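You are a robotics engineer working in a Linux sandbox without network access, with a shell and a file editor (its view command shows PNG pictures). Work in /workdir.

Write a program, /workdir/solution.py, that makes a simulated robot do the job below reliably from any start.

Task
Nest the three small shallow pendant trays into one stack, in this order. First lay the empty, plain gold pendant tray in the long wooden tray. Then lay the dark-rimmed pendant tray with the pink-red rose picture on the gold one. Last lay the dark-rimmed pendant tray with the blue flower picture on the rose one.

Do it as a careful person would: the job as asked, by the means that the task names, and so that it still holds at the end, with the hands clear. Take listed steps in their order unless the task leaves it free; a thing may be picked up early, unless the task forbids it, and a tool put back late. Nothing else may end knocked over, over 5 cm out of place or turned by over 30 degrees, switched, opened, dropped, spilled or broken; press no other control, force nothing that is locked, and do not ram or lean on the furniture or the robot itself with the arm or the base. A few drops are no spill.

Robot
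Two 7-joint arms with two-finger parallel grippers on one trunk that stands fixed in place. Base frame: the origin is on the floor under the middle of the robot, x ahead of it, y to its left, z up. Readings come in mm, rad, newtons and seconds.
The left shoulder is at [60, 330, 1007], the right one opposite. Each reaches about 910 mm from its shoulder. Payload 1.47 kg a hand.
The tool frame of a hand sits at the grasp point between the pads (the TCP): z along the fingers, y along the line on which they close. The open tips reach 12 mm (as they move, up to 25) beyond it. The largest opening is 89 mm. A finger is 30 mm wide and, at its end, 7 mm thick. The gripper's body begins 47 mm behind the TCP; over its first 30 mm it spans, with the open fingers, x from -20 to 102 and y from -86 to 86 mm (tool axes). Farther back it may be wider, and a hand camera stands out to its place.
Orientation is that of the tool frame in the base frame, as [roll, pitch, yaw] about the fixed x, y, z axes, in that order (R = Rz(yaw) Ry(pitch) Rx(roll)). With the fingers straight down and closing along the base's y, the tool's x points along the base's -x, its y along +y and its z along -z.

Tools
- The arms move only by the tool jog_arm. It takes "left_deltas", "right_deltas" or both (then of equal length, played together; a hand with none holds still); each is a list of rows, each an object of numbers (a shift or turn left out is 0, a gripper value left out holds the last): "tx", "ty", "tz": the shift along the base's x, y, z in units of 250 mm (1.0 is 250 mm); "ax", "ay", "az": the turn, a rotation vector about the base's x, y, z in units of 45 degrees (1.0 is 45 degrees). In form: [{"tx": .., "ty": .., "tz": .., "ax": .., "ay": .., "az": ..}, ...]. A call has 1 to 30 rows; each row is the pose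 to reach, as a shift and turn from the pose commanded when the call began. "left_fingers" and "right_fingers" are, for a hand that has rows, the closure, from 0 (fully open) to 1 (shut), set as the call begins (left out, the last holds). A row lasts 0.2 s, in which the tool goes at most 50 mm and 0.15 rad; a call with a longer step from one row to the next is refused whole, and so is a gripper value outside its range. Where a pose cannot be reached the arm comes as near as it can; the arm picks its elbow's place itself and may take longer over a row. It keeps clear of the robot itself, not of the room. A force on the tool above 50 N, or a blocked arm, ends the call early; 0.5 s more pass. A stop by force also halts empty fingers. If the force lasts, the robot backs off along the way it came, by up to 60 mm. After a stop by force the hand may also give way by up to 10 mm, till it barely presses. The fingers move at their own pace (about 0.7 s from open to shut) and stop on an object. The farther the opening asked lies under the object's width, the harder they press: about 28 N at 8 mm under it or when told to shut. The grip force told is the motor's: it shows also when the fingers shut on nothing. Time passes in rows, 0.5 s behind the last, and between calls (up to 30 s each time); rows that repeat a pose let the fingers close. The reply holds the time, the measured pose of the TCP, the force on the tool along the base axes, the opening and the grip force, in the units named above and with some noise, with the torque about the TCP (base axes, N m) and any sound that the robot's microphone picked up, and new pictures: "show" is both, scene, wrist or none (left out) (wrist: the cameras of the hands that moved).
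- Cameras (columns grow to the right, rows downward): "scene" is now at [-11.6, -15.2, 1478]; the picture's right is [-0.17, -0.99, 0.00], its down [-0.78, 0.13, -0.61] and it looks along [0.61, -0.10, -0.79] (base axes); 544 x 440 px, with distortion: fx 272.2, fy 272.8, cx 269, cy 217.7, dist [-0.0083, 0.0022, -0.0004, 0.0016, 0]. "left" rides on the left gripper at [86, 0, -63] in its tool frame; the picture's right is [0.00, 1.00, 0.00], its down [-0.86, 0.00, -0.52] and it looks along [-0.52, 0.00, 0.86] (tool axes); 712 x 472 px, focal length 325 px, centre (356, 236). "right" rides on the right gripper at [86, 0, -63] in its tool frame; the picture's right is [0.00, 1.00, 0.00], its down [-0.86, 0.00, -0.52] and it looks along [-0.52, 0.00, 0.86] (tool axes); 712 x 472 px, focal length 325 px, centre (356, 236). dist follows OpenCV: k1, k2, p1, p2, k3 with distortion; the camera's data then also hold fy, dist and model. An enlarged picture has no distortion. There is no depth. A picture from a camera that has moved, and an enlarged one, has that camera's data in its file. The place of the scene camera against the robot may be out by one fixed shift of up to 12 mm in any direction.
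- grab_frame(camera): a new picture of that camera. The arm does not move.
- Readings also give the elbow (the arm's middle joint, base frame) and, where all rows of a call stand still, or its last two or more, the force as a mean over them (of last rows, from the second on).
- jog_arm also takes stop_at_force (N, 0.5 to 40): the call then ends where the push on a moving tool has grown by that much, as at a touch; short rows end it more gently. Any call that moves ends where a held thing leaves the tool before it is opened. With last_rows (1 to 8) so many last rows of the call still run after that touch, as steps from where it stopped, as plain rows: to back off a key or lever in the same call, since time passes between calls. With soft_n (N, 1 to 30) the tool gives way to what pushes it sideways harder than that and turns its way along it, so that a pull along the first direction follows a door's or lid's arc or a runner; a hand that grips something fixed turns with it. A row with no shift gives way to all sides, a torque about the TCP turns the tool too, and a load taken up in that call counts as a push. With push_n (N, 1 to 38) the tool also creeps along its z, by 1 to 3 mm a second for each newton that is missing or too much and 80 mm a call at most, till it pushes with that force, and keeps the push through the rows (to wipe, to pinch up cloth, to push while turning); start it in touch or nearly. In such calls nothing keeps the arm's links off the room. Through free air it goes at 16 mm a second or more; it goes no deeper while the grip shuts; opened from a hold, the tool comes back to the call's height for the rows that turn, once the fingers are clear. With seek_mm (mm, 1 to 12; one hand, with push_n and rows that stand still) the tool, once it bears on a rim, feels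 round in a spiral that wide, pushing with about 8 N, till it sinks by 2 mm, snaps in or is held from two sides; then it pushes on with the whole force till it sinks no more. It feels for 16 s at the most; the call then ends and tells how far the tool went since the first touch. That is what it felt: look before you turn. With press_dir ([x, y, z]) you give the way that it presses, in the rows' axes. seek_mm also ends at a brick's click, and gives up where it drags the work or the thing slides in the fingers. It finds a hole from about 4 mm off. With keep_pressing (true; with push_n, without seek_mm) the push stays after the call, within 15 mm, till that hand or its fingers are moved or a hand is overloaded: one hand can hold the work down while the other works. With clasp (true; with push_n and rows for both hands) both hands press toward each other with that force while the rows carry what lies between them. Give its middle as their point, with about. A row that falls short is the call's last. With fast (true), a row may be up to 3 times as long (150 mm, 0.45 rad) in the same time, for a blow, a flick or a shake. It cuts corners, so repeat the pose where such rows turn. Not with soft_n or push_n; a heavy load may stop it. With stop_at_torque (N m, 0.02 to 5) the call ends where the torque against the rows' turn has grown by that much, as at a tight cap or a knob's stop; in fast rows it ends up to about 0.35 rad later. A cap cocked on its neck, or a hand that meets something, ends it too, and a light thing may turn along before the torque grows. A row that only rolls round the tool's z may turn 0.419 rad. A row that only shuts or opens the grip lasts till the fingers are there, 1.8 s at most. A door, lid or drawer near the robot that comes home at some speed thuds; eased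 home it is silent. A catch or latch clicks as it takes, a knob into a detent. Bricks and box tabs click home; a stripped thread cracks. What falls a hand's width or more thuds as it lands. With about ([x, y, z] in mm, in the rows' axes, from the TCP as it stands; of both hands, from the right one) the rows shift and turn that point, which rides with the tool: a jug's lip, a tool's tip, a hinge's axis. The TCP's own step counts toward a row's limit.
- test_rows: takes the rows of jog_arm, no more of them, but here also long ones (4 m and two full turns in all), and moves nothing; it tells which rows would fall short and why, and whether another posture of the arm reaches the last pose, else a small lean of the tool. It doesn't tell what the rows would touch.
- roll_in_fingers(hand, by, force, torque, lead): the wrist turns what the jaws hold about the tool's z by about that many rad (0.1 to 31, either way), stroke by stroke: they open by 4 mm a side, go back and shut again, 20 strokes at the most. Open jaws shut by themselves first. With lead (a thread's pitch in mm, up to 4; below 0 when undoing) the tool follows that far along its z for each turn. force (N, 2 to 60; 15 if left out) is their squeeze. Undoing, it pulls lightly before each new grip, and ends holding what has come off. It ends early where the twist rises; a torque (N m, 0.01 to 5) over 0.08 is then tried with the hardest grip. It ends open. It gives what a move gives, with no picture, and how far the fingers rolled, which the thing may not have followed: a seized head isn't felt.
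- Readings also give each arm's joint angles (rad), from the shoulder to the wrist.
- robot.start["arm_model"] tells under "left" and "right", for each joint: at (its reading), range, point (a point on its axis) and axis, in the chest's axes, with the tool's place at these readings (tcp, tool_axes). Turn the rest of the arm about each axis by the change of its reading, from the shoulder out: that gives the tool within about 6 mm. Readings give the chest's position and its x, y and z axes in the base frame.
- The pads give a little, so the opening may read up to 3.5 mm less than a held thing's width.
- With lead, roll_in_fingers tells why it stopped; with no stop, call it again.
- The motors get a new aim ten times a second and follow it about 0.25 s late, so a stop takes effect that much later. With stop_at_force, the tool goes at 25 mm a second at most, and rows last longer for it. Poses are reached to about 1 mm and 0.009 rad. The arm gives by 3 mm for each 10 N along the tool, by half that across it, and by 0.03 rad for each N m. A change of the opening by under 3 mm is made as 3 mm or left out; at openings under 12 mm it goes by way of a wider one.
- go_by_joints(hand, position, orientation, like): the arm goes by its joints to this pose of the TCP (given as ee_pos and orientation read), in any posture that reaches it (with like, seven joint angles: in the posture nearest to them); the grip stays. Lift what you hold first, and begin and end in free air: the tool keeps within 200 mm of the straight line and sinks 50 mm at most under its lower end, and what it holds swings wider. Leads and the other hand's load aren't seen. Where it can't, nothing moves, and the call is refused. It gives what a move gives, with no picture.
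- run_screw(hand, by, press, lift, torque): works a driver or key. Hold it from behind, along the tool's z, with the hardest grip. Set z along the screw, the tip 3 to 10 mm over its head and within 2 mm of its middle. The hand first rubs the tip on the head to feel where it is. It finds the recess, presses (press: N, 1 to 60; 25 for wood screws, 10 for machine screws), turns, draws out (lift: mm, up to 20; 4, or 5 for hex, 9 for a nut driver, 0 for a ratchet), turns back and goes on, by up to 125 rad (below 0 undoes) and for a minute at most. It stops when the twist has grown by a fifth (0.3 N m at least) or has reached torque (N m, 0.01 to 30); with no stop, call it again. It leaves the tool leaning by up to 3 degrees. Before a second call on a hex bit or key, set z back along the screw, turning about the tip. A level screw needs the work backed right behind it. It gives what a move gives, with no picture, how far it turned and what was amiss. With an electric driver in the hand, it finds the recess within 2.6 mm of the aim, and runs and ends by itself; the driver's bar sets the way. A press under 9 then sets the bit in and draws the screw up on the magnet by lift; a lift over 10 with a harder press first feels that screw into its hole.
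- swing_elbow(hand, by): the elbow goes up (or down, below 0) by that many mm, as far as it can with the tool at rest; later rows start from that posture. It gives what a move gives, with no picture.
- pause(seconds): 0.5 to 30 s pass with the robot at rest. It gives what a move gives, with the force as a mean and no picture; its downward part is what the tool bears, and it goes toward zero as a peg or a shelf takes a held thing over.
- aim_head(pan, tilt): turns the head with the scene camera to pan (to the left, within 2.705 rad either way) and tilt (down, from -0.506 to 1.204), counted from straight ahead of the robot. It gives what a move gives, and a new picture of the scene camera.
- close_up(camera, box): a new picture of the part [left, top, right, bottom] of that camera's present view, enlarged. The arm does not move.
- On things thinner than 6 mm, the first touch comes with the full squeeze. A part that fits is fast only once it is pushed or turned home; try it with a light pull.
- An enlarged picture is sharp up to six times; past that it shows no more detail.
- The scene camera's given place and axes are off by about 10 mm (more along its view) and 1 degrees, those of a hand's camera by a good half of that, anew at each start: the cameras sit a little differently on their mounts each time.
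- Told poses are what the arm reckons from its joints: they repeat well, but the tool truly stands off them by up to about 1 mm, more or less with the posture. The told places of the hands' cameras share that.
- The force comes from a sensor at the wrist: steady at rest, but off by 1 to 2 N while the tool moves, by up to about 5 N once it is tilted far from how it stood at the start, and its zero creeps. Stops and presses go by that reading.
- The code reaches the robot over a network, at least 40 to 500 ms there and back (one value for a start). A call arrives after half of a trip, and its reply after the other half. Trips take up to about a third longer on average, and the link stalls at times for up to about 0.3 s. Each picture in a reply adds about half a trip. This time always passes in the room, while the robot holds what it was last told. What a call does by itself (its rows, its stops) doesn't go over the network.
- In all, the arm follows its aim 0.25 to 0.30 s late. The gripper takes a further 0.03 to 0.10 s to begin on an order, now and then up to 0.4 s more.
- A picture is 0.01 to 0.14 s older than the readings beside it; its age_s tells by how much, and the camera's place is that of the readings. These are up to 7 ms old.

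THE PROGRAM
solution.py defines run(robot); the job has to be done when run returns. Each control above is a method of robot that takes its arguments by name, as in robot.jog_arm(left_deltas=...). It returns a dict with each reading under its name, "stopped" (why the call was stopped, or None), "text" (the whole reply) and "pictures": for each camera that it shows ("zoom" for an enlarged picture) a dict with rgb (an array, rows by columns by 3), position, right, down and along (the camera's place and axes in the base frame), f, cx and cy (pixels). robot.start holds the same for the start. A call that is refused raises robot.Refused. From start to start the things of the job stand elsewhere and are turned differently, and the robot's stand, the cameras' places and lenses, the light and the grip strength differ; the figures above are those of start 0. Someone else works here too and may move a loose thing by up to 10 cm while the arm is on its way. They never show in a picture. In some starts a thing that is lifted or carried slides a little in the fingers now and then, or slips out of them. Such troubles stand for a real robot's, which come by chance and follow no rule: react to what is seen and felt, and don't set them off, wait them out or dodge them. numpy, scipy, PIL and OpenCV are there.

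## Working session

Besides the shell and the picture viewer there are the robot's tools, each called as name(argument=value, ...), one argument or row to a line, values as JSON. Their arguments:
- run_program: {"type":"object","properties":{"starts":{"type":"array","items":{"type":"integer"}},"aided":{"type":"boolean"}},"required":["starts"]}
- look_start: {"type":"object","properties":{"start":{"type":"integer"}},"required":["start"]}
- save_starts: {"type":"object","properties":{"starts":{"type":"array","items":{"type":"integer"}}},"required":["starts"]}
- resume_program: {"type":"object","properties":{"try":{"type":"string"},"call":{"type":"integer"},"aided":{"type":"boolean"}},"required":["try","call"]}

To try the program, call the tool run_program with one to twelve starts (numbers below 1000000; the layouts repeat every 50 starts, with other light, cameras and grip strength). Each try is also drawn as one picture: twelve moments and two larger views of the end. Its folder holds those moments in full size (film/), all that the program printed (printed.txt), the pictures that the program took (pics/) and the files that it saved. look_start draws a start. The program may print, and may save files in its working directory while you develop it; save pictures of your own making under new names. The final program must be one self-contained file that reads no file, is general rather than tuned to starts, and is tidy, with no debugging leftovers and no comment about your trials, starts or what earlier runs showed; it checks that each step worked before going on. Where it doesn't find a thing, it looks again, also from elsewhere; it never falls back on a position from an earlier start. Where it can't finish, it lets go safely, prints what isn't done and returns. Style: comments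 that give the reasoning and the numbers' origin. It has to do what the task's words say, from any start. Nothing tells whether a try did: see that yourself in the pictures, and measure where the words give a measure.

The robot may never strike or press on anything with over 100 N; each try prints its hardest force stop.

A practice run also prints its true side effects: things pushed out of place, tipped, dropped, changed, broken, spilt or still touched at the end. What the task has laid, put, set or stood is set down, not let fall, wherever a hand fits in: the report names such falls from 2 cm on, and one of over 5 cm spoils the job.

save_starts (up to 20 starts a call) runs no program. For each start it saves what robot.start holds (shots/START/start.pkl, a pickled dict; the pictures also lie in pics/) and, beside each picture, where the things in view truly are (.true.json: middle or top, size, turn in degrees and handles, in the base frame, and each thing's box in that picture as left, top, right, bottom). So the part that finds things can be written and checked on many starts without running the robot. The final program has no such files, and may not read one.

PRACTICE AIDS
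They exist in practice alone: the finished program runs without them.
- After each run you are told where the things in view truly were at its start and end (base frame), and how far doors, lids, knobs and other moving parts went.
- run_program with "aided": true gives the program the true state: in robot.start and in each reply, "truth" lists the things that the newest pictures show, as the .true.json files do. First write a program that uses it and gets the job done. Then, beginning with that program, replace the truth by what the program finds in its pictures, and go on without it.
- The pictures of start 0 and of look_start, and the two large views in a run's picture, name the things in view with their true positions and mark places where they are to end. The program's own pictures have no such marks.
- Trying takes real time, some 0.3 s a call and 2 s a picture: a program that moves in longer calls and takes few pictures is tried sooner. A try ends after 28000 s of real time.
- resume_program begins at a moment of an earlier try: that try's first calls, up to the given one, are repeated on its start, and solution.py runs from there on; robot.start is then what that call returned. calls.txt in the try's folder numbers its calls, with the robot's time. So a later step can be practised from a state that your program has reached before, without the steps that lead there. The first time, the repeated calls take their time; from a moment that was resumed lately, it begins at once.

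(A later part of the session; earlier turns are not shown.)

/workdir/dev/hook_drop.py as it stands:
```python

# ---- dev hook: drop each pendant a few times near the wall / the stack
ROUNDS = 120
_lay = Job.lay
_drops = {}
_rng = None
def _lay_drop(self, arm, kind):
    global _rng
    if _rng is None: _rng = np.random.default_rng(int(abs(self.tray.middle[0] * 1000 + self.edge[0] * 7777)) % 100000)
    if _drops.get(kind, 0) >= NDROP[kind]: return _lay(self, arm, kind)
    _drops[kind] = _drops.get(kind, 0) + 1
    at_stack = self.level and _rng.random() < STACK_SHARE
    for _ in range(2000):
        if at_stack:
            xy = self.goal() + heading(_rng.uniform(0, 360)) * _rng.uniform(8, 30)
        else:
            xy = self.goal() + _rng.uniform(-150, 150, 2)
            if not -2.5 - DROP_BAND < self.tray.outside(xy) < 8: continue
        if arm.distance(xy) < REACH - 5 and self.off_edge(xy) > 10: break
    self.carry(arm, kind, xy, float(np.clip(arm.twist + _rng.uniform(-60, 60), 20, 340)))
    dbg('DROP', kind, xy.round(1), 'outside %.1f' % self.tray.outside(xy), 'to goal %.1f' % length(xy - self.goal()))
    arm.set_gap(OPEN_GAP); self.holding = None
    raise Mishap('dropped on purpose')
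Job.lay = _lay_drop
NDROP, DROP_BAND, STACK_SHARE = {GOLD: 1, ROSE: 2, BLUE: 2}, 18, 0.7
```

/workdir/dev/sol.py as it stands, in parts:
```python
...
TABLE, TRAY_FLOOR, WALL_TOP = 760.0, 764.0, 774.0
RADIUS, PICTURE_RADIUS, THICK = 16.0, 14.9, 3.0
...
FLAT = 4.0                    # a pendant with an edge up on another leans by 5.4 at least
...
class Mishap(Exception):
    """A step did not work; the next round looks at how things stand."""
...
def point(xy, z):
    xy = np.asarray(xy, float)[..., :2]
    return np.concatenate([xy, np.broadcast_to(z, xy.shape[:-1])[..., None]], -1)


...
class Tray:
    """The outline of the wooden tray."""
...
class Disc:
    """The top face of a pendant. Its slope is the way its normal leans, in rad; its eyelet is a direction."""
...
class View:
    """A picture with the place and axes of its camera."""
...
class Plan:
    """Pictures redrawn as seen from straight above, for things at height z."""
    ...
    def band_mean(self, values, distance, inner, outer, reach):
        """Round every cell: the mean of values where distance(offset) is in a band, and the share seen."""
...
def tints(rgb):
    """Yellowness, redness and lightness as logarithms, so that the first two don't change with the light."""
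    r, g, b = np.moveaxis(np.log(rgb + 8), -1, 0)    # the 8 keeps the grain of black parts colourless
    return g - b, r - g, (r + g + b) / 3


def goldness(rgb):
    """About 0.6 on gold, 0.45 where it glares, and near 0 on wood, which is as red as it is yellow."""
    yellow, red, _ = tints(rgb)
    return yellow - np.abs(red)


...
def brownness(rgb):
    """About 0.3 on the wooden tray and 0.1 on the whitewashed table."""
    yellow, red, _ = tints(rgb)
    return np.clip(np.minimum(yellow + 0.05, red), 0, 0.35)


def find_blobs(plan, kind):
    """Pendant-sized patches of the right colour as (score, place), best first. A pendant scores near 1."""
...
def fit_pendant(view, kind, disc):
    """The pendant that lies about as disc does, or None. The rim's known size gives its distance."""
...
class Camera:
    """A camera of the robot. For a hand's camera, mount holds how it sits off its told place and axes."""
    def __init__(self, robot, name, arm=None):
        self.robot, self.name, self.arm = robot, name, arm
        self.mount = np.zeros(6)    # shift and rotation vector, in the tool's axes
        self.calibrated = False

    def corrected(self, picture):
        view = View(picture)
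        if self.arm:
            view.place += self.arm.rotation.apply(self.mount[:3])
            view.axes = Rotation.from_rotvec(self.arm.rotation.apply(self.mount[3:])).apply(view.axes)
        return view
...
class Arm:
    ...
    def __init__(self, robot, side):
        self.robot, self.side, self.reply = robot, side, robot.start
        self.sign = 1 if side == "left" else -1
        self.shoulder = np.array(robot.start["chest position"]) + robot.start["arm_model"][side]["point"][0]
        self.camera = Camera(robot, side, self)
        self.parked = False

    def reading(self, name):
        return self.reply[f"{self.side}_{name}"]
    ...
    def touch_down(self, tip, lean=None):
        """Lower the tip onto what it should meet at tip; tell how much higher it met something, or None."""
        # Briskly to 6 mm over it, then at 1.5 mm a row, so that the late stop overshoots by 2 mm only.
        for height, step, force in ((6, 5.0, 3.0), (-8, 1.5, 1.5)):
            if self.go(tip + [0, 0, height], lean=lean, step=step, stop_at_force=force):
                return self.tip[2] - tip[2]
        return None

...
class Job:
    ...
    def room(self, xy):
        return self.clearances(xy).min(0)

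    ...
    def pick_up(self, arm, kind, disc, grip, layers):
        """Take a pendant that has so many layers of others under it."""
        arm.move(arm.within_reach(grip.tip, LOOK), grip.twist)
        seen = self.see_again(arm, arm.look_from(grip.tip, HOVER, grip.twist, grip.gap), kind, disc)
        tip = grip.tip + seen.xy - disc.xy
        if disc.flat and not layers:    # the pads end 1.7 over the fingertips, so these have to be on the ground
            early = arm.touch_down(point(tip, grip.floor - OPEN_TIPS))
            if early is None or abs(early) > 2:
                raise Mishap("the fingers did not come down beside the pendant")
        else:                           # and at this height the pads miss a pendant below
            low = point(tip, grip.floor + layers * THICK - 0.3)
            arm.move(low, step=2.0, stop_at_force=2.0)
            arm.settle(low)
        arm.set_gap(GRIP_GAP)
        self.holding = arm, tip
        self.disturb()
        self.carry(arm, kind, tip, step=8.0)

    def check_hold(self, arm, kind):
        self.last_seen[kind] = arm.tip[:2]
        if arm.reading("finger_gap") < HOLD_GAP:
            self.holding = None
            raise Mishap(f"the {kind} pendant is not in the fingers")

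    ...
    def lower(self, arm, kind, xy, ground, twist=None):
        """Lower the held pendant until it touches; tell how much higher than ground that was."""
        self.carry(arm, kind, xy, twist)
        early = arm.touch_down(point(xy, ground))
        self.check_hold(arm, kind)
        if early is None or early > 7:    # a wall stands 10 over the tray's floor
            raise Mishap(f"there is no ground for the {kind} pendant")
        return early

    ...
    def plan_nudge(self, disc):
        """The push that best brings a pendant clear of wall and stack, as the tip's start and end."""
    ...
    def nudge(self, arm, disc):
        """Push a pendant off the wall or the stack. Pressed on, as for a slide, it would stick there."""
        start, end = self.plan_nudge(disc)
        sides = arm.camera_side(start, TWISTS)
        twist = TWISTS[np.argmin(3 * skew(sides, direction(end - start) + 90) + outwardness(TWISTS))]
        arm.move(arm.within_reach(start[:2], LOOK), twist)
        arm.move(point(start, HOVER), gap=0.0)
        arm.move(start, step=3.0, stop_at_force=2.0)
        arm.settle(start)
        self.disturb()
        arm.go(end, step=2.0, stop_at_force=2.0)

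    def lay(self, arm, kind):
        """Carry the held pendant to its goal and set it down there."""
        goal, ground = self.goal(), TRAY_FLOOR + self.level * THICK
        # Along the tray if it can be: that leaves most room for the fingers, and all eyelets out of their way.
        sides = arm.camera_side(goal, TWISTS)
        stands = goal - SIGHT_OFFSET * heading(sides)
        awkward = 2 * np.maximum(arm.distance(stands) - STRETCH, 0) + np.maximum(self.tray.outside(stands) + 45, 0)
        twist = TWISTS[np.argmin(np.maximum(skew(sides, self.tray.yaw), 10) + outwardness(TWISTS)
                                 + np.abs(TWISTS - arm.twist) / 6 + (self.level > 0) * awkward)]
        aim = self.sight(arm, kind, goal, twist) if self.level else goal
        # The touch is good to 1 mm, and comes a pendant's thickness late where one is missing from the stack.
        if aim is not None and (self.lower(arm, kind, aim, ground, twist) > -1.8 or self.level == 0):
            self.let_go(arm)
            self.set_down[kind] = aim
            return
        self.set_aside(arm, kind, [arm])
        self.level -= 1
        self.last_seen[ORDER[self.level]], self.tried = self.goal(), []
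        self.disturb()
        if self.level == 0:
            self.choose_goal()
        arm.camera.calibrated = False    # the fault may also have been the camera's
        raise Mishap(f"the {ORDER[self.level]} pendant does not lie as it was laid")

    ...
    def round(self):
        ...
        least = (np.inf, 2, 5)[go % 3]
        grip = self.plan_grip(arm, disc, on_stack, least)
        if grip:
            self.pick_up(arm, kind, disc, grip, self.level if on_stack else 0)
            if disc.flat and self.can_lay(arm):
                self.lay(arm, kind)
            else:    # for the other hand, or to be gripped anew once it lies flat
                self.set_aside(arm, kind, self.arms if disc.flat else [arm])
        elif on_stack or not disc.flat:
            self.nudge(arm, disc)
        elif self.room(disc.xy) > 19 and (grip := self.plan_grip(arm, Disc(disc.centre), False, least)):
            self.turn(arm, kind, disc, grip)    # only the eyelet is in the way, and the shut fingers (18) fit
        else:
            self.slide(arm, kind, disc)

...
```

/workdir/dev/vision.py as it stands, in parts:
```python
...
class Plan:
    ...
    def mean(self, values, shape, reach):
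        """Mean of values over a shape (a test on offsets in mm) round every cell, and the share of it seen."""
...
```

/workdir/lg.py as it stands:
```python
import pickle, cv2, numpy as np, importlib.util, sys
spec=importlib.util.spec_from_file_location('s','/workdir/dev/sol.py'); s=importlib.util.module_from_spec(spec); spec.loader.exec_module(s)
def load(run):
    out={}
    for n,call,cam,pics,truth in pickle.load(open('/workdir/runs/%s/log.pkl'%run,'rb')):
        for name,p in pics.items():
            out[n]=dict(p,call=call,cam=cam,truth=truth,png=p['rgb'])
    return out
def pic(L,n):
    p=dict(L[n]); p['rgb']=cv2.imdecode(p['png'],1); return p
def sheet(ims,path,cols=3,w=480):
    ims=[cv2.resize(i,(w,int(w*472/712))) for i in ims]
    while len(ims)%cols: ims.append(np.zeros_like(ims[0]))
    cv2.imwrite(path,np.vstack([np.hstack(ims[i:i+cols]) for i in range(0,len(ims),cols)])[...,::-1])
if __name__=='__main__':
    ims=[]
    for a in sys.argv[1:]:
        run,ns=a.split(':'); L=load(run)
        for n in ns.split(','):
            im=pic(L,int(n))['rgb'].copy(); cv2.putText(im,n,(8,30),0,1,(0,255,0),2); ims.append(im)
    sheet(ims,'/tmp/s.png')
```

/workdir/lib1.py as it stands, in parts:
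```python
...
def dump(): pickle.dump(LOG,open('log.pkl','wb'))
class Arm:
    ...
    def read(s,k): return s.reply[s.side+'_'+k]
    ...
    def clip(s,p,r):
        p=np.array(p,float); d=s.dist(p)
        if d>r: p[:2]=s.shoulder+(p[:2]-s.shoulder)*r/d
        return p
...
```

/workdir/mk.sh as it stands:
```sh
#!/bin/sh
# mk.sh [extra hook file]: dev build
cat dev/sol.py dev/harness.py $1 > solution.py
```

View /tmp/s.png

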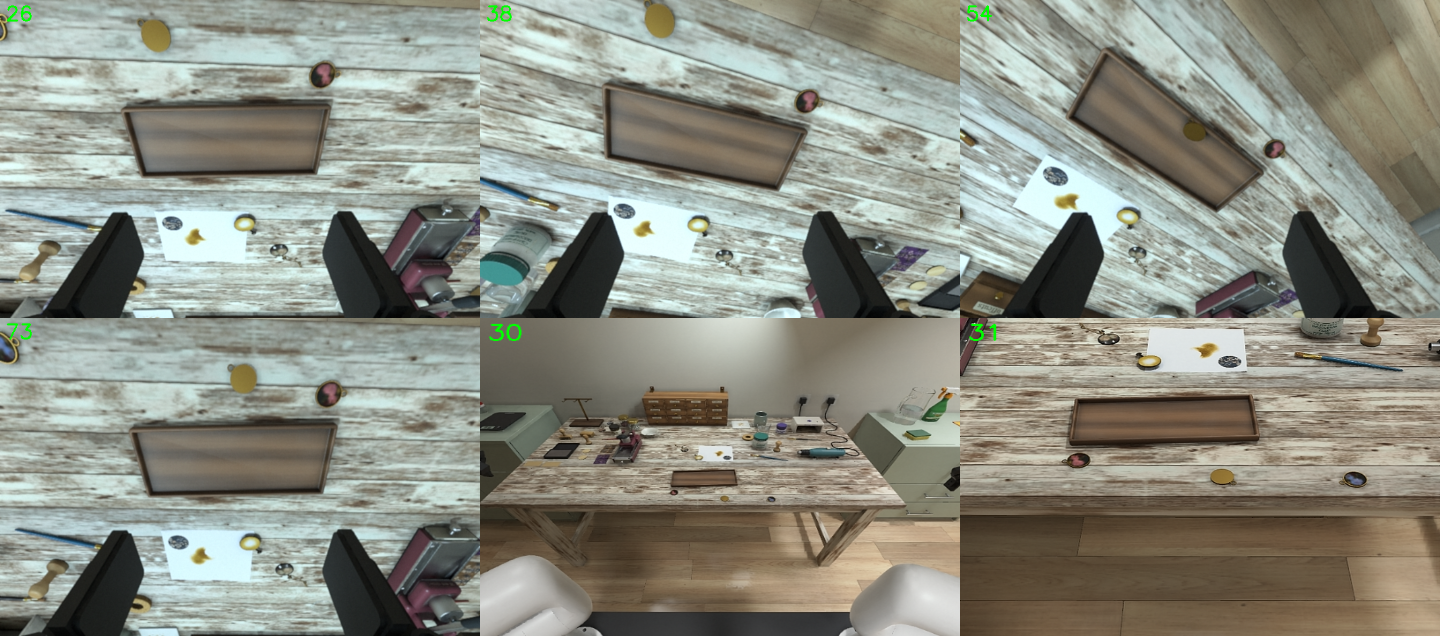

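```bash
cd /workdir && cat > tray2.py <<'E'
import sys,glob,re,pickle; sys.path.insert(0,'/workdir')
from lg import *
from multiprocessing import Pool
import os
def items(run):
    out=[]
    try: L=load(run)
    except Exception: return out
    truth=None; per={}
    for n,p in L.items():
        for t in p['truth'] or []:
            if t['name']=='work tray': truth=t
        if p['call']=='grab_frame' and p['cam']!='scene' and truth is not None and p['position'][2]>1030 and np.linalg.norm(np.array(p['position'][:2])-truth['top'][:2])<230:
            if any(t['name']=='work tray' for t in p['truth'] or []): per.setdefault(p['cam'],[]).append((run,n,{k:v for k,v in p.items() if k not in('truth','rgb')},np.array(truth['top'][:2]),truth['yaw']))
    for c,v in per.items(): out+=v[:3]
    return out
if __name__=='__main__':
    runs=[os.path.basename(r) for r in sorted(glob.glob('runs/01[5-9]_*')+glob.glob('runs/02[0-9]_*'))]
    with Pool(os.cpu_count()) as P: R=sum(P.map(items,runs),[])
    pickle.dump(R,open('trayhand.pkl','wb')); print(len(R), len({r[0].split('_')[1] for r in R}), os.cpu_count())
E
python tray2.py
cat > tray3.py <<'E'
import sys,pickle,os; sys.path.insert(0,'/workdir')
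from lg import *
from multiprocessing import Pool
def score(plan,brown):
    best=(0,None)
    for yaw in range(0,180,5):
        (inside,share),(around,_)=(plan.band_mean(brown,s.Tray((0,0),yaw).outside,*band,170) for band in((-24,0),(0,20)))
        sc=(inside-around)*np.minimum(share/0.8,1); cell=np.unravel_index(sc.argmax(),sc.shape)
        if sc[cell]>best[0]: best=sc[cell],plan.xy[cell],yaw
    return best
def one(r):
    run,n,p,xy,yaw=r
    v=s.View(dict(p,rgb=cv2.imdecode(p['png'],1)))
    plan=s.Plan([v],xy-280,xy+280,767,4.0)
    y,rd,l=s.tints(plan.rgb)
    near=plan.seen&(l>np.median(l[plan.seen]))
    cy,cr=np.median(y[near]),np.median(rd[near])
    a=score(plan,s.brownness(plan.rgb)*(1+np.clip(np.median(l)-l,0,0.5)))
    b=score(plan,s.brownness(plan.rgb)*(1+np.clip(np.median(l[plan.seen])-l,0,0.5)))
    c=score(plan,np.clip(np.minimum(y-cy+.12,rd-cr+.05),0,.35)*(1+np.clip(np.median(l[plan.seen])-l,0,0.5)))
    return run,n,p['cam'],cy,cr,[(q[0],np.linalg.norm(q[1]-xy)) for q in(a,b,c)]
if __name__=='__main__':
    R=pickle.load(open('trayhand.pkl','rb'))
    with Pool(os.cpu_count()) as P: O=P.map(one,R)
    O.sort(key=lambda o:o[5][0][0])
    for o in O[:14]+O[-3:]: print(o[0],o[1],o[2],'%.2f %.2f'%o[3:5],' '.join('%.3f/%.0f'%q for q in o[5]))
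    A=np.array([o[5] for o in O]); print(np.percentile(A[...,0],[0,2,10,50,90],axis=0).round(3)); print((A[...,1]>25).sum(0))
    C=np.array([o[3:5] for o in O]); print(np.percentile(C,[0,10,50,90,100],axis=0).round(2))
E
OMP_NUM_THREADS=1 python tray3.py
```

```text
282 43 2
025_start114 26 left 0.03 -0.08 0.074/8 0.076/8 0.140/8
024_start110 60 left 0.11 0.07 0.085/13 0.091/13 0.083/13
025_start114 38 left 0.03 -0.08 0.088/9 0.090/9 0.156/9
025_start100 248 right 0.09 0.03 0.090/26 0.093/23 0.092/26
025_start101 75 left 0.15 0.10 0.093/0 0.102/0 0.095/0
021_start15 83 left 0.09 0.09 0.094/23 0.096/23 0.105/23
021_start15 112 left 0.12 0.12 0.099/12 0.138/12 0.136/12
021_start13 84 left 0.22 0.09 0.101/8 0.160/8 0.107/8
023_start63 86 left 0.10 0.08 0.101/4 0.104/4 0.097/4
023_start63 101 left 0.15 0.12 0.103/6 0.165/6 0.135/6
021_start13 69 left 0.15 0.07 0.103/13 0.107/13 0.092/13
025_start101 93 left 0.15 0.11 0.105/4 0.119/4 0.109/0
025_start113 163 left 0.15 0.10 0.107/6 0.157/6 0.127/6
022_start53 66 left 0.11 0.09 0.109/9 0.116/9 0.110/9
022_start54 27 right 0.14 0.07 0.240/6 0.241/6 0.235/6
015_start19 314 right 0.14 0.09 0.242/4 0.255/4 0.238/4
025_start116 127 left 0.15 0.13 0.247/0 0.254/0 0.241/0
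[[0.074 0.076 0.083]
 [0.097 0.104 0.106]
 [0.119 0.13  0.127]
 [0.175 0.186 0.179]
 [0.209 0.223 0.214]]
[1 0 1]
[[ 0.03 -0.08]
 [ 0.09  0.03]
 [ 0.11  0.06]
 [ 0.15  0.11]
 [ 0.24  0.17]]
```

```bash
cd /workdir && cat eyeset.py eye2.py | head -70; ls shots | wc -l
```

```text
import re,glob,pickle,numpy as np,lg,cv2
from lg import s
out=[]
NM={'gold':'empty pendant tray','rose':'rose pendant','blue flower':'bluebell pendant'}
for f in sorted(glob.glob('runs/01[0-7]*/debug.txt')):
    run=f[5:-10]; L=lg.load(run)
    for l in open(f):
        m=re.search(r'measure \(view, ([\w ]+), .*-> Disc\(\[(.*?)\] tilt (\S+) eye (\S+?)\) #(\d+)',l)
        if not m: continue
        n=int(m.group(5)); e=L.get(n)
        if e is None or e['cam']=='scene' or not e['truth']: continue
        t=[t for t in e['truth'] if t['name']==NM[m.group(1)] and 'yaw' in t]
        if not t: continue
        out.append((run,n,m.group(1),np.array(m.group(2).split(),float),float(m.group(3)),float(m.group(4)),(t[0]['yaw']+90)%360,{k:v for k,v in e.items() if k not in('truth','rgb')}))
pickle.dump(out,open('eyeset.pkl','wb')); print(len(out))
import pickle,numpy as np,cv2,lg
from lg import s
from multiprocessing import Pool
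D=pickle.load(open('eyeset.pkl','rb'))
def f(d):
    run,n,kind,c,tilt,eye,true,p=d
    v=s.View(dict(p,rgb=cv2.imdecode(p['png'],1)))
    # guess: along the zoom's middle ray at the measured distance
    ray=v.axes.T@np.r_[(v.size/2-v.middle)/v.focal,1]; ray/=np.linalg.norm(ray)
    g=v.place+ray*np.linalg.norm(c-v.place)
    disc=s.fit_pendant(v,kind,s.Disc(g))
    if disc is None: return None
    rgb=v.colours(disc.rays(np.sqrt(np.arange(4,140,8.0))))[0]
    a=s.direction(s.likeness(rgb,kind).mean(1)@s.heading(s.ANGLES))
    b=s.direction(s.tints(rgb)[2].mean(1)@s.heading(s.ANGLES))
    w=lambda x:(x+180)%360-180
    return kind,w(disc.eyelet-true),w(a-true),w(b-true),tilt,run,n
if __name__=='__main__':
    R=[r for r in Pool(4).map(f,D) if r]
    pickle.dump(R,open('/tmp/R.pkl','wb'))
    for k in s.ORDER:
        A=np.array([r[1:4] for r in R if r[0]==k]); print(k,len(A),'eyelet wrong',(abs(A[:,0])>15).sum())
        for j in (1,2): print('  ',np.percentile(A[:,j],[0,1,5,50,95,99,100]).round())
20
```

```bash
cd /workdir && cat > cast.py <<'E'
import pickle,numpy as np,cv2,lg
from lg import s
from multiprocessing import Pool
D=pickle.load(open('eyeset.pkl','rb'))[::5]
CASTS=[(0,0,0),(.15,0,0),(-.15,0,0),(0,.12,0),(0,-.12,0),(0,0,.15),(0,0,-.15),(.1,0,-.1),(-.1,0,.1)]
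def f(d):
    run,n,kind,c,tilt,eye,true,p=d
    im=cv2.imdecode(p['png'],1); out=[]
    for g in CASTS:
        v=s.View(dict(p,rgb=np.clip(im*np.exp(g),0,255)))
        ray=v.axes.T@np.r_[(v.size/2-v.middle)/v.focal,1]; ray/=np.linalg.norm(ray)
        g=v.place+ray*np.linalg.norm(c-v.place)
        disc=s.fit_pendant(v,kind,s.Disc(g))
        b=s.find_blobs(s.Plan([v],g[:2]-30,g[:2]+30,g[2],1.5),kind)
        out.append((np.r_[disc.centre,disc.tilt,disc.eyelet] if disc else np.full(5,np.nan)).tolist()+[b[0][0] if b else 0])
    return kind,np.array(out)
if __name__=='__main__':
    R=Pool(2).map(f,D)
    for k in s.ORDER:
        A=np.array([r[1] for r in R if r[0]==k]); A=A[np.isfinite(A[:,0,0])]; print(k,len(A))
        for j,g in enumerate(CASTS):
            d=A[:,j]-A[:,0]
            print('  ',g,'lost',np.isnan(d[:,0]).sum(),'xy95 %.2f z95 %.2f'%(np.nanpercentile(np.hypot(d[:,0],d[:,1]),95),np.nanpercentile(abs(d[:,2]),95)),'eye',(abs((d[:,4]+180)%360-180)>15).sum(),'blob',np.percentile(A[:,j,5],[2,10,50]).round(2))
E
time OMP_NUM_THREADS=1 python cast.py
```

```text
gold 89
   (0, 0, 0) lost 0 xy95 0.00 z95 0.00 eye 0 blob [0.84 0.88 0.98]
   (0.15, 0, 0) lost 80 xy95 0.58 z95 1.41 eye 0 blob [0.57 0.62 0.69]
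   (-0.15, 0, 0) lost 1 xy95 0.86 z95 1.98 eye 2 blob [0.71 0.79 0.91]
   (0, 0.12, 0) lost 1 xy95 1.14 z95 2.82 eye 9 blob [0.5  0.56 0.68]
   (0, -0.12, 0) lost 89 xy95 nan z95 nan eye 0 blob [0.35 0.39 0.46]
   (0, 0, 0.15) lost 73 xy95 0.52 z95 1.10 eye 0 blob [0.61 0.65 0.71]
   (0, 0, -0.15) lost 3 xy95 0.58 z95 1.40 eye 1 blob [0.63 0.72 0.83]
   (0.1, 0, -0.1) lost 0 xy95 0.11 z95 0.13 eye 0 blob [0.84 0.88 0.97]
   (-0.1, 0, 0.1) lost 1 xy95 0.10 z95 0.22 eye 0 blob [0.84 0.89 0.98]
rose 49
   (0, 0, 0) lost 0 xy95 0.00 z95 0.00 eye 0 blob [0.69 0.83 1.01]
   (0.15, 0, 0) lost 0 xy95 0.02 z95 0.04 eye 0 blob [1.01 1.22 1.33]
   (-0.15, 0, 0) lost 0 xy95 0.06 z95 0.13 eye 0 blob [0.26 0.3  0.42]
   (0, 0.12, 0) lost 49 xy95 nan z95 nan eye 0 blob [0.   0.   0.15]
   (0, -0.12, 0) lost 0 xy95 0.06 z95 0.11 eye 1 blob [0.95 1.14 1.37]
   (0, 0, 0.15) lost 0 xy95 0.08 z95 0.16 eye 0 blob [1.   1.21 1.32]
   (0, 0, -0.15) lost 0 xy95 0.11 z95 0.17 eye 2 blob [0.27 0.32 0.45]
   (0.1, 0, -0.1) lost 0 xy95 0.09 z95 0.15 eye 0 blob [0.71 0.85 1.03]
   (-0.1, 0, 0.1) lost 0 xy95 0.08 z95 0.16 eye 0 blob [0.67 0.82 0.99]
blue flower 74
   (0, 0, 0) lost 0 xy95 0.00 z95 0.00 eye 0 blob [0.69 0.75 0.94]
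   (0.15, 0, 0) lost 1 xy95 0.01 z95 0.03 eye 39 blob [0.24 0.35 0.54]
   (-0.15, 0, 0) lost 0 xy95 0.09 z95 0.25 eye 0 blob [0.69 0.75 0.95]
   (0, 0.12, 0) lost 10 xy95 0.05 z95 0.13 eye 2 blob [0.   0.19 0.37]
   (0, -0.12, 0) lost 0 xy95 0.06 z95 0.16 eye 5 blob [0.44 0.66 0.96]
   (0, 0, 0.15) lost 0 xy95 0.07 z95 0.17 eye 0 blob [0.99 1.12 1.29]
   (0, 0, -0.15) lost 42 xy95 0.10 z95 0.23 eye 1 blob [0.   0.   0.21]
   (0.1, 0, -0.1) lost 9 xy95 0.08 z95 0.17 eye 1 blob [0.07 0.25 0.43]
   (-0.1, 0, 0.1) lost 0 xy95 0.06 z95 0.16 eye 0 blob [0.95 1.1  1.23]
numpy/lib/_nanfunctions_impl.py:1406: RuntimeWarning: All-NaN slice encountered
  return _nanquantile_unchecked(

real	0m36.298s
user	1m7.216s
sys	0m1.428s
```

save_starts(
  starts=[150,151,152,153,154,155,156,157,158,159,160,161,162,163,164,165,166,167,168,169],
)

```text
shots/150: start.pkl, pics/000_scene.true.json, pics/000_right.true.json, pics/000_left.true.json
shots/151: start.pkl, pics/000_scene.true.json, pics/000_right.true.json, pics/000_left.true.json
shots/152: start.pkl, pics/000_scene.true.json, pics/000_right.true.json, pics/000_left.true.json
shots/153: start.pkl, pics/000_scene.true.json, pics/000_right.true.json, pics/000_left.true.json
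shots/154: start.pkl, pics/000_scene.true.json, pics/000_right.true.json, pics/000_left.true.json
shots/155: start.pkl, pics/000_scene.true.json, pics/000_right.true.json, pics/000_left.true.json
shots/156: start.pkl, pics/000_scene.true.json, pics/000_right.true.json, pics/000_left.true.json
shots/157: start.pkl, pics/000_scene.true.json, pics/000_right.true.json, pics/000_left.true.json
shots/158: start.pkl, pics/000_scene.true.json, pics/000_right.true.json, pics/000_left.true.json
shots/159: start.pkl, pics/000_scene.true.json, pics/000_right.true.json, pics/000_left.true.json
shots/160: start.pkl, pics/000_scene.true.json, pics/000_right.true.json, pics/000_left.true.json
shots/161: start.pkl, pics/000_scene.true.json, pics/000_right.true.json, pics/000_left.true.json
shots/162: start.pkl, pics/000_scene.true.json, pics/000_right.true.json, pics/000_left.true.json
shots/163: start.pkl, pics/000_scene.true.json, pics/000_right.true.json, pics/000_left.true.json
shots/164: start.pkl, pics/000_scene.true.json, pics/000_right.true.json, pics/000_left.true.json
shots/165: start.pkl, pics/000_scene.true.json, pics/000_right.true.json, pics/000_left.true.json
shots/166: start.pkl, pics/000_scene.true.json, pics/000_right.true.json, pics/000_left.true.json
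shots/167: start.pkl, pics/000_scene.true.json, pics/000_right.true.json, pics/000_left.true.json
shots/168: start.pkl, pics/000_scene.true.json, pics/000_right.true.json, pics/000_left.true.json
shots/169: start.pkl, pics/000_scene.true.json, pics/000_right.true.json, pics/000_left.true.json
```

save_starts(
  starts=[200,201,202,203,204,205,206,207,208,209,210,211,212,213,214,215,216,217,218,219],
)

```text
shots/200: start.pkl, pics/000_scene.true.json, pics/000_right.true.json, pics/000_left.true.json
shots/201: start.pkl, pics/000_scene.true.json, pics/000_right.true.json, pics/000_left.true.json
shots/202: start.pkl, pics/000_scene.true.json, pics/000_right.true.json, pics/000_left.true.json
shots/203: start.pkl, pics/000_scene.true.json, pics/000_right.true.json, pics/000_left.true.json
shots/204: start.pkl, pics/000_scene.true.json, pics/000_right.true.json, pics/000_left.true.json
shots/205: start.pkl, pics/000_scene.true.json, pics/000_right.true.json, pics/000_left.true.json
shots/206: start.pkl, pics/000_scene.true.json, pics/000_right.true.json, pics/000_left.true.json
shots/207: start.pkl, pics/000_scene.true.json, pics/000_right.true.json, pics/000_left.true.json
shots/208: start.pkl, pics/000_scene.true.json, pics/000_right.true.json, pics/000_left.true.json
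shots/209: start.pkl, pics/000_scene.true.json, pics/000_right.true.json, pics/000_left.true.json
shots/210: start.pkl, pics/000_scene.true.json, pics/000_right.true.json, pics/000_left.true.json
shots/211: start.pkl, pics/000_scene.true.json, pics/000_right.true.json, pics/000_left.true.json
shots/212: start.pkl, pics/000_scene.true.json, pics/000_right.true.json, pics/000_left.true.json
shots/213: start.pkl, pics/000_scene.true.json, pics/000_right.true.json, pics/000_left.true.json
shots/214: start.pkl, pics/000_scene.true.json, pics/000_right.true.json, pics/000_left.true.json
shots/215: start.pkl, pics/000_scene.true.json, pics/000_right.true.json, pics/000_left.true.json
shots/216: start.pkl, pics/000_scene.true.json, pics/000_right.true.json, pics/000_left.true.json
shots/217: start.pkl, pics/000_scene.true.json, pics/000_right.true.json, pics/000_left.true.json
shots/218: start.pkl, pics/000_scene.true.json, pics/000_right.true.json, pics/000_left.true.json
shots/219: start.pkl, pics/000_scene.true.json, pics/000_right.true.json, pics/000_left.true.json
```

save_starts(
  starts=[250,251,252,253,254,255,256,257,258,259,260,261,262,263,264,265,266,267,268,269],
)

```text
shots/250: start.pkl, pics/000_scene.true.json, pics/000_right.true.json, pics/000_left.true.json
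shots/251: start.pkl, pics/000_scene.true.json, pics/000_right.true.json, pics/000_left.true.json
shots/252: start.pkl, pics/000_scene.true.json, pics/000_right.true.json, pics/000_left.true.json
shots/253: start.pkl, pics/000_scene.true.json, pics/000_right.true.json, pics/000_left.true.json
shots/254: start.pkl, pics/000_scene.true.json, pics/000_right.true.json, pics/000_left.true.json
shots/255: start.pkl, pics/000_scene.true.json, pics/000_right.true.json, pics/000_left.true.json
shots/256: start.pkl, pics/000_scene.true.json, pics/000_right.true.json, pics/000_left.true.json
shots/257: start.pkl, pics/000_scene.true.json, pics/000_right.true.json, pics/000_left.true.json
shots/258: start.pkl, pics/000_scene.true.json, pics/000_right.true.json, pics/000_left.true.json
shots/259: start.pkl, pics/000_scene.true.json, pics/000_right.true.json, pics/000_left.true.json
shots/260: start.pkl, pics/000_scene.true.json, pics/000_right.true.json, pics/000_left.true.json
shots/261: start.pkl, pics/000_scene.true.json, pics/000_right.true.json, pics/000_left.true.json
shots/262: start.pkl, pics/000_scene.true.json, pics/000_right.true.json, pics/000_left.true.json
shots/263: start.pkl, pics/000_scene.true.json, pics/000_right.true.json, pics/000_left.true.json
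shots/264: start.pkl, pics/000_scene.true.json, pics/000_right.true.json, pics/000_left.true.json
shots/265: start.pkl, pics/000_scene.true.json, pics/000_right.true.json, pics/000_left.true.json
shots/266: start.pkl, pics/000_scene.true.json, pics/000_right.true.json, pics/000_left.true.json
shots/267: start.pkl, pics/000_scene.true.json, pics/000_right.true.json, pics/000_left.true.json
shots/268: start.pkl, pics/000_scene.true.json, pics/000_right.true.json, pics/000_left.true.json
shots/269: start.pkl, pics/000_scene.true.json, pics/000_right.true.json, pics/000_left.true.json
```

```bash
cd /workdir && cat > cast2.py <<'E'
import pickle,numpy as np,cv2,glob,lg
from lg import s
R={}
for d in sorted(glob.glob('shots/*')):
    st=pickle.load(open(d+'/start.pkl','rb'))
    for c,p in st['pictures'].items():
        v=s.View(p); pl=s.Plan([v],np.array([600.,-500]),np.array([850.,500]),760,4.0)
        if pl.seen.mean()<0.08: continue
        y,r,l=s.tints(pl.rgb[pl.seen]); u=l>np.median(l)
        if np.median(l[u])<4.3: continue
        R.setdefault(c,[]).append((int(d[6:]),np.median(y[u]),np.median(r[u]),np.exp(np.median(l[u]))))
for c,v in R.items():
    A=np.array(v); print(c,len(A))
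    for n,x in (('temp',A[:,1]+A[:,2]),('green',A[:,1]-A[:,2]),('light',A[:,3])):
        print('  ',n,np.percentile(x,[0,5,25,50,75,95,100]).round(2),A[x.argmin(),0],A[x.argmax(),0])
E
python cast2.py
```

```text
scene 80
   temp [0.11 0.12 0.17 0.2  0.22 0.26 0.29] 154.0 252.0
   green [0.   0.01 0.03 0.04 0.05 0.08 0.09] 257.0 251.0
   light [127.83 149.99 164.26 174.3  180.88 197.6  209.31] 1.0 9.0
right 80
   temp [0.07 0.11 0.16 0.18 0.21 0.25 0.29] 210.0 262.0
   green [-0.01  0.02  0.03  0.04  0.05  0.07  0.08] 262.0 250.0
   light [122.34 150.93 164.89 174.34 183.32 192.38 210.52] 254.0 206.0
left 80
   temp [-0.01  0.12  0.15  0.19  0.21  0.24  0.28] 214.0 212.0
   green [-0.01  0.01  0.03  0.04  0.06  0.08  0.1 ] 157.0 214.0
   light [150.91 162.57 171.01 180.03 187.46 200.54 225.16] 15.0 204.0
```

```bash
cd /workdir && cat > cast3.py <<'E'
import pickle,numpy as np,cv2,glob,json,lg
from lg import s
def cast(v,lo=(600.,-500),hi=(850.,500)):
    pl=s.Plan([v],np.array(lo),np.array(hi),760,4.0)
    y,r,l=s.tints(pl.rgb[pl.seen]); u=l>np.median(l)
    return np.array([np.median(y[u]),np.median(r[u])]),pl.seen.mean()
T=pickle.load(open('trayhand.pkl','rb')); done=set(); O=[]
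for run,n,p,xy,yaw in T:
    if (run[4:],p['cam']) in done: continue
    done.add((run[4:],p['cam']))
    j=json.load(open('runs/%s/pics/000_%s.json'%(run,p['cam'])))
    if not O: print(j)
    j={**j,'rgb':cv2.imread('runs/%s/pics/000_%s.png'%(run,p['cam']))[...,::-1]}
    try: a,sh=cast(s.View(j))
    except Exception as e: print(e); break
    b,_=cast(s.View(dict(p,rgb=cv2.imdecode(p['png'],1))))
    O.append(np.r_[a,b,sh])
    if run.endswith('114') or abs(a-b).max()>.04: print(run,p['cam'],a.round(2),b.round(2),round(sh,2))
O=np.array(O); print(len(O),O.mean(0).round(3),O.std(0).round(3),(O[:,:2]-O[:,2:4]).std(0).round(3),O[:,4].min())
E
python cast3.py
```

```text
{'position': [447.5, 192.5, 1041.7], 'right': [-0.0008, 1.0, -0.0001], 'down': [0.8553, 0.0008, 0.518], 'along': [0.518, 0.0003, -0.8553], 'f': 325.4, 'cx': 356.0, 'cy': 236.0, 'age_s': 0.05}
025_start114 left [ 0.04 -0.07] [ 0.04 -0.07] 0.74
83 [0.115 0.068 0.114 0.065 0.744] [0.022 0.033 0.022 0.033 0.144] [0.004 0.004] 0.31651173085436035
```

```bash
cd /workdir && cp dev/sol.py dev/sol_v5.py && python - <<'E'
p='dev/sol.py'; s=open(p).read()
def rep(a,b):
    global s
    assert s.count(a)==1,(s.count(a),a)
    s=s.replace(a,b)
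rep('''def goldness(rgb):''','''def white_balance(view):
    """The gains that take out a camera's colour cast, from the paler half of the table in one picture."""
    plan = Plan([view], (600, -500), (850, 500), TABLE, 4.0)
    if plan.seen.mean() < 0.2:
        return np.ones(3)
    yellow, red, light = tints(plan.rgb[plan.seen])
    pale = light >= np.median(light)
    # With no cast, the whitewash has a redness of 0.065 and a yellowness of 0.115.
    return np.exp(np.clip([0.065 - np.median(red[pale]), 0, np.median(yellow[pale]) - 0.115], -0.2, 0.2))


def goldness(rgb):''')
rep('''        self.calibrated = False

    def corrected(self, picture):
        view = View(picture)
''','''        self.calibrated = False
        self.gains = white_balance(View(robot.start["pictures"][name]))

    def corrected(self, picture):
        view = View(picture)
        view.rgb = (view.rgb * self.gains).astype(np.float32)
''')
rep('''        self.camera = Camera(robot, side, self)
        self.parked = False
''','''        self.camera = Camera(robot, side, self)
        self.parked = False
        self.height_error = 0.0    # how much too high the tip is told, as last felt on the ground; up to 2
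''')
rep('''            if early is None or abs(early) > 2:
                raise Mishap("the fingers did not come down beside the pendant")
        else:                           # and at this height the pads miss a pendant below
            low = point(tip, grip.floor + layers * THICK - 0.3)
''','''            if early is None or early > THICK - 0.5:
                raise Mishap("the fingers did not come down beside the pendant")
            arm.height_error = early
        else:                           # and at this height the pads miss a pendant below
            low = point(tip, grip.floor + layers * THICK - 0.3 + arm.height_error)
''')
rep('''        early = arm.touch_down(point(xy, ground))
        self.check_hold(arm, kind)
''','''        early = arm.touch_down(point(xy, ground + arm.height_error))
        self.check_hold(arm, kind)
''')
rep('''        start, end = self.plan_nudge(disc)
''','''        start, end = self.plan_nudge(disc) + [0, 0, arm.height_error]
''')
rep('''        # The touch is good to 1 mm, and comes a pendant's thickness late where one is missing from the stack.
        if aim is not None and (self.lower(arm, kind, aim, ground, twist) > -1.8 or self.level == 0):
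''','''        # The touch comes about 0.4 late, and a pendant's thickness later still where one is missing from the stack.
        if aim is not None and (self.lower(arm, kind, aim, ground, twist) > -0.4 - THICK / 2 or self.level == 0):
''')
rep('''        elif on_stack or not disc.flat:
            self.nudge(arm, disc)
        elif self.room(disc.xy) > 19 and''','''        elif on_stack or (not disc.flat and (go % 3 or disc.tilt > 2 * FLAT)):
            self.nudge(arm, disc)             # a low one gives that little to push on, so its third go is a slide
        elif self.room(disc.xy) > 19 and''')
open(p,'w').write(s)
E
python - <<'E'
import sys,pickle,glob; sys.path.insert(0,'/workdir')
from lg import *
G=np.array([s.white_balance(s.View(p)) for d in sorted(glob.glob('/workdir/shots/*')) for p in pickle.load(open(d+'/start.pkl','rb'))['pictures'].values()])
print(G.min(0),G.max(0),G.mean(0),(G==1).all(1).sum())
E
./mk.sh dev/hook_drop.py; python b2.py 025_start117 | cut -c1-160 | tail -22
```

```text
[0.92091371 1.         0.93022144] [1.12683449 1.         1.05322085] [0.99402886 1.         0.99981375] 1
#161 l r 618,32 t10 z774 e16 T634,41,-74 pick_0 low540,15 td-0.3
#181 l r 550,16 t0 z763 e9 T634,41,-74 pick_0 td0.1 lay !rose is not in fingers
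#196 l r 612,68 t0 z767 e68 T634,41,-74 slide >612,100 td0.1
#210 l r 612,100 t0 z767 e68 T634,41,-74 pick_0 td0.0 lay low633,43 td-0.3
#232 l r 633,42 t0 z770 e109 T635,40,-74 laid=True
#243 r b 617,-343 t0 z763 e326 T635,40,-74 pick_0 td0.4 DROP
#260 r b 621,22 t14 z778 e25 T635,40,-74 nudge h770.5
#271 r b 617,15 t2 z769 e14 T635,40,-74 slide >645,-17 td-0.0
#285 r b 646,-19 t0 z767 e14 T635,40,-74 pick_0 td0.0 DROP
#308 l b 641,64 t14 z775 e357 T635,40,-74 nudge h764.5 !"stopped in row 13 left hand
#318 l b 640,64 t13 z775 e357 T635,40,-74 nudge h764.5
#329 l b 662,64 t5 z771 e12 T640,41,-76 nudge h764.5
#345 l b 670,58 t5 z771 e20 T646,40,-77 nudge h764.5
#356 l b 676,49 t5 z771 e42 T647,40,-77 nudge h770.5
#367 l b 676,48 t5 z771 e42 T647,40,-77 nudge h770.5
#377 l b 676,48 t5 z771 e42 T647,40,-77 nudge h770.5
#387 l b 676,48 t5 z771 e42 T647,40,-77 nudge h770.5
#397 l b 676,48 t5 z771 e42 T647,40,-77 nudge h770.5
#408 l b 676,48 t5 z771 e42 T647,40,-77 nudge h770.5
#418 l b 676,48 t5 z771 e42 T647,40,-77 nudge h770.5
#434 l b 676,48 t5 z771 e42 T647,40,-77 nudge h770.5
#452 l b 676,48 t5 z771 e42 T647,40,-77
```

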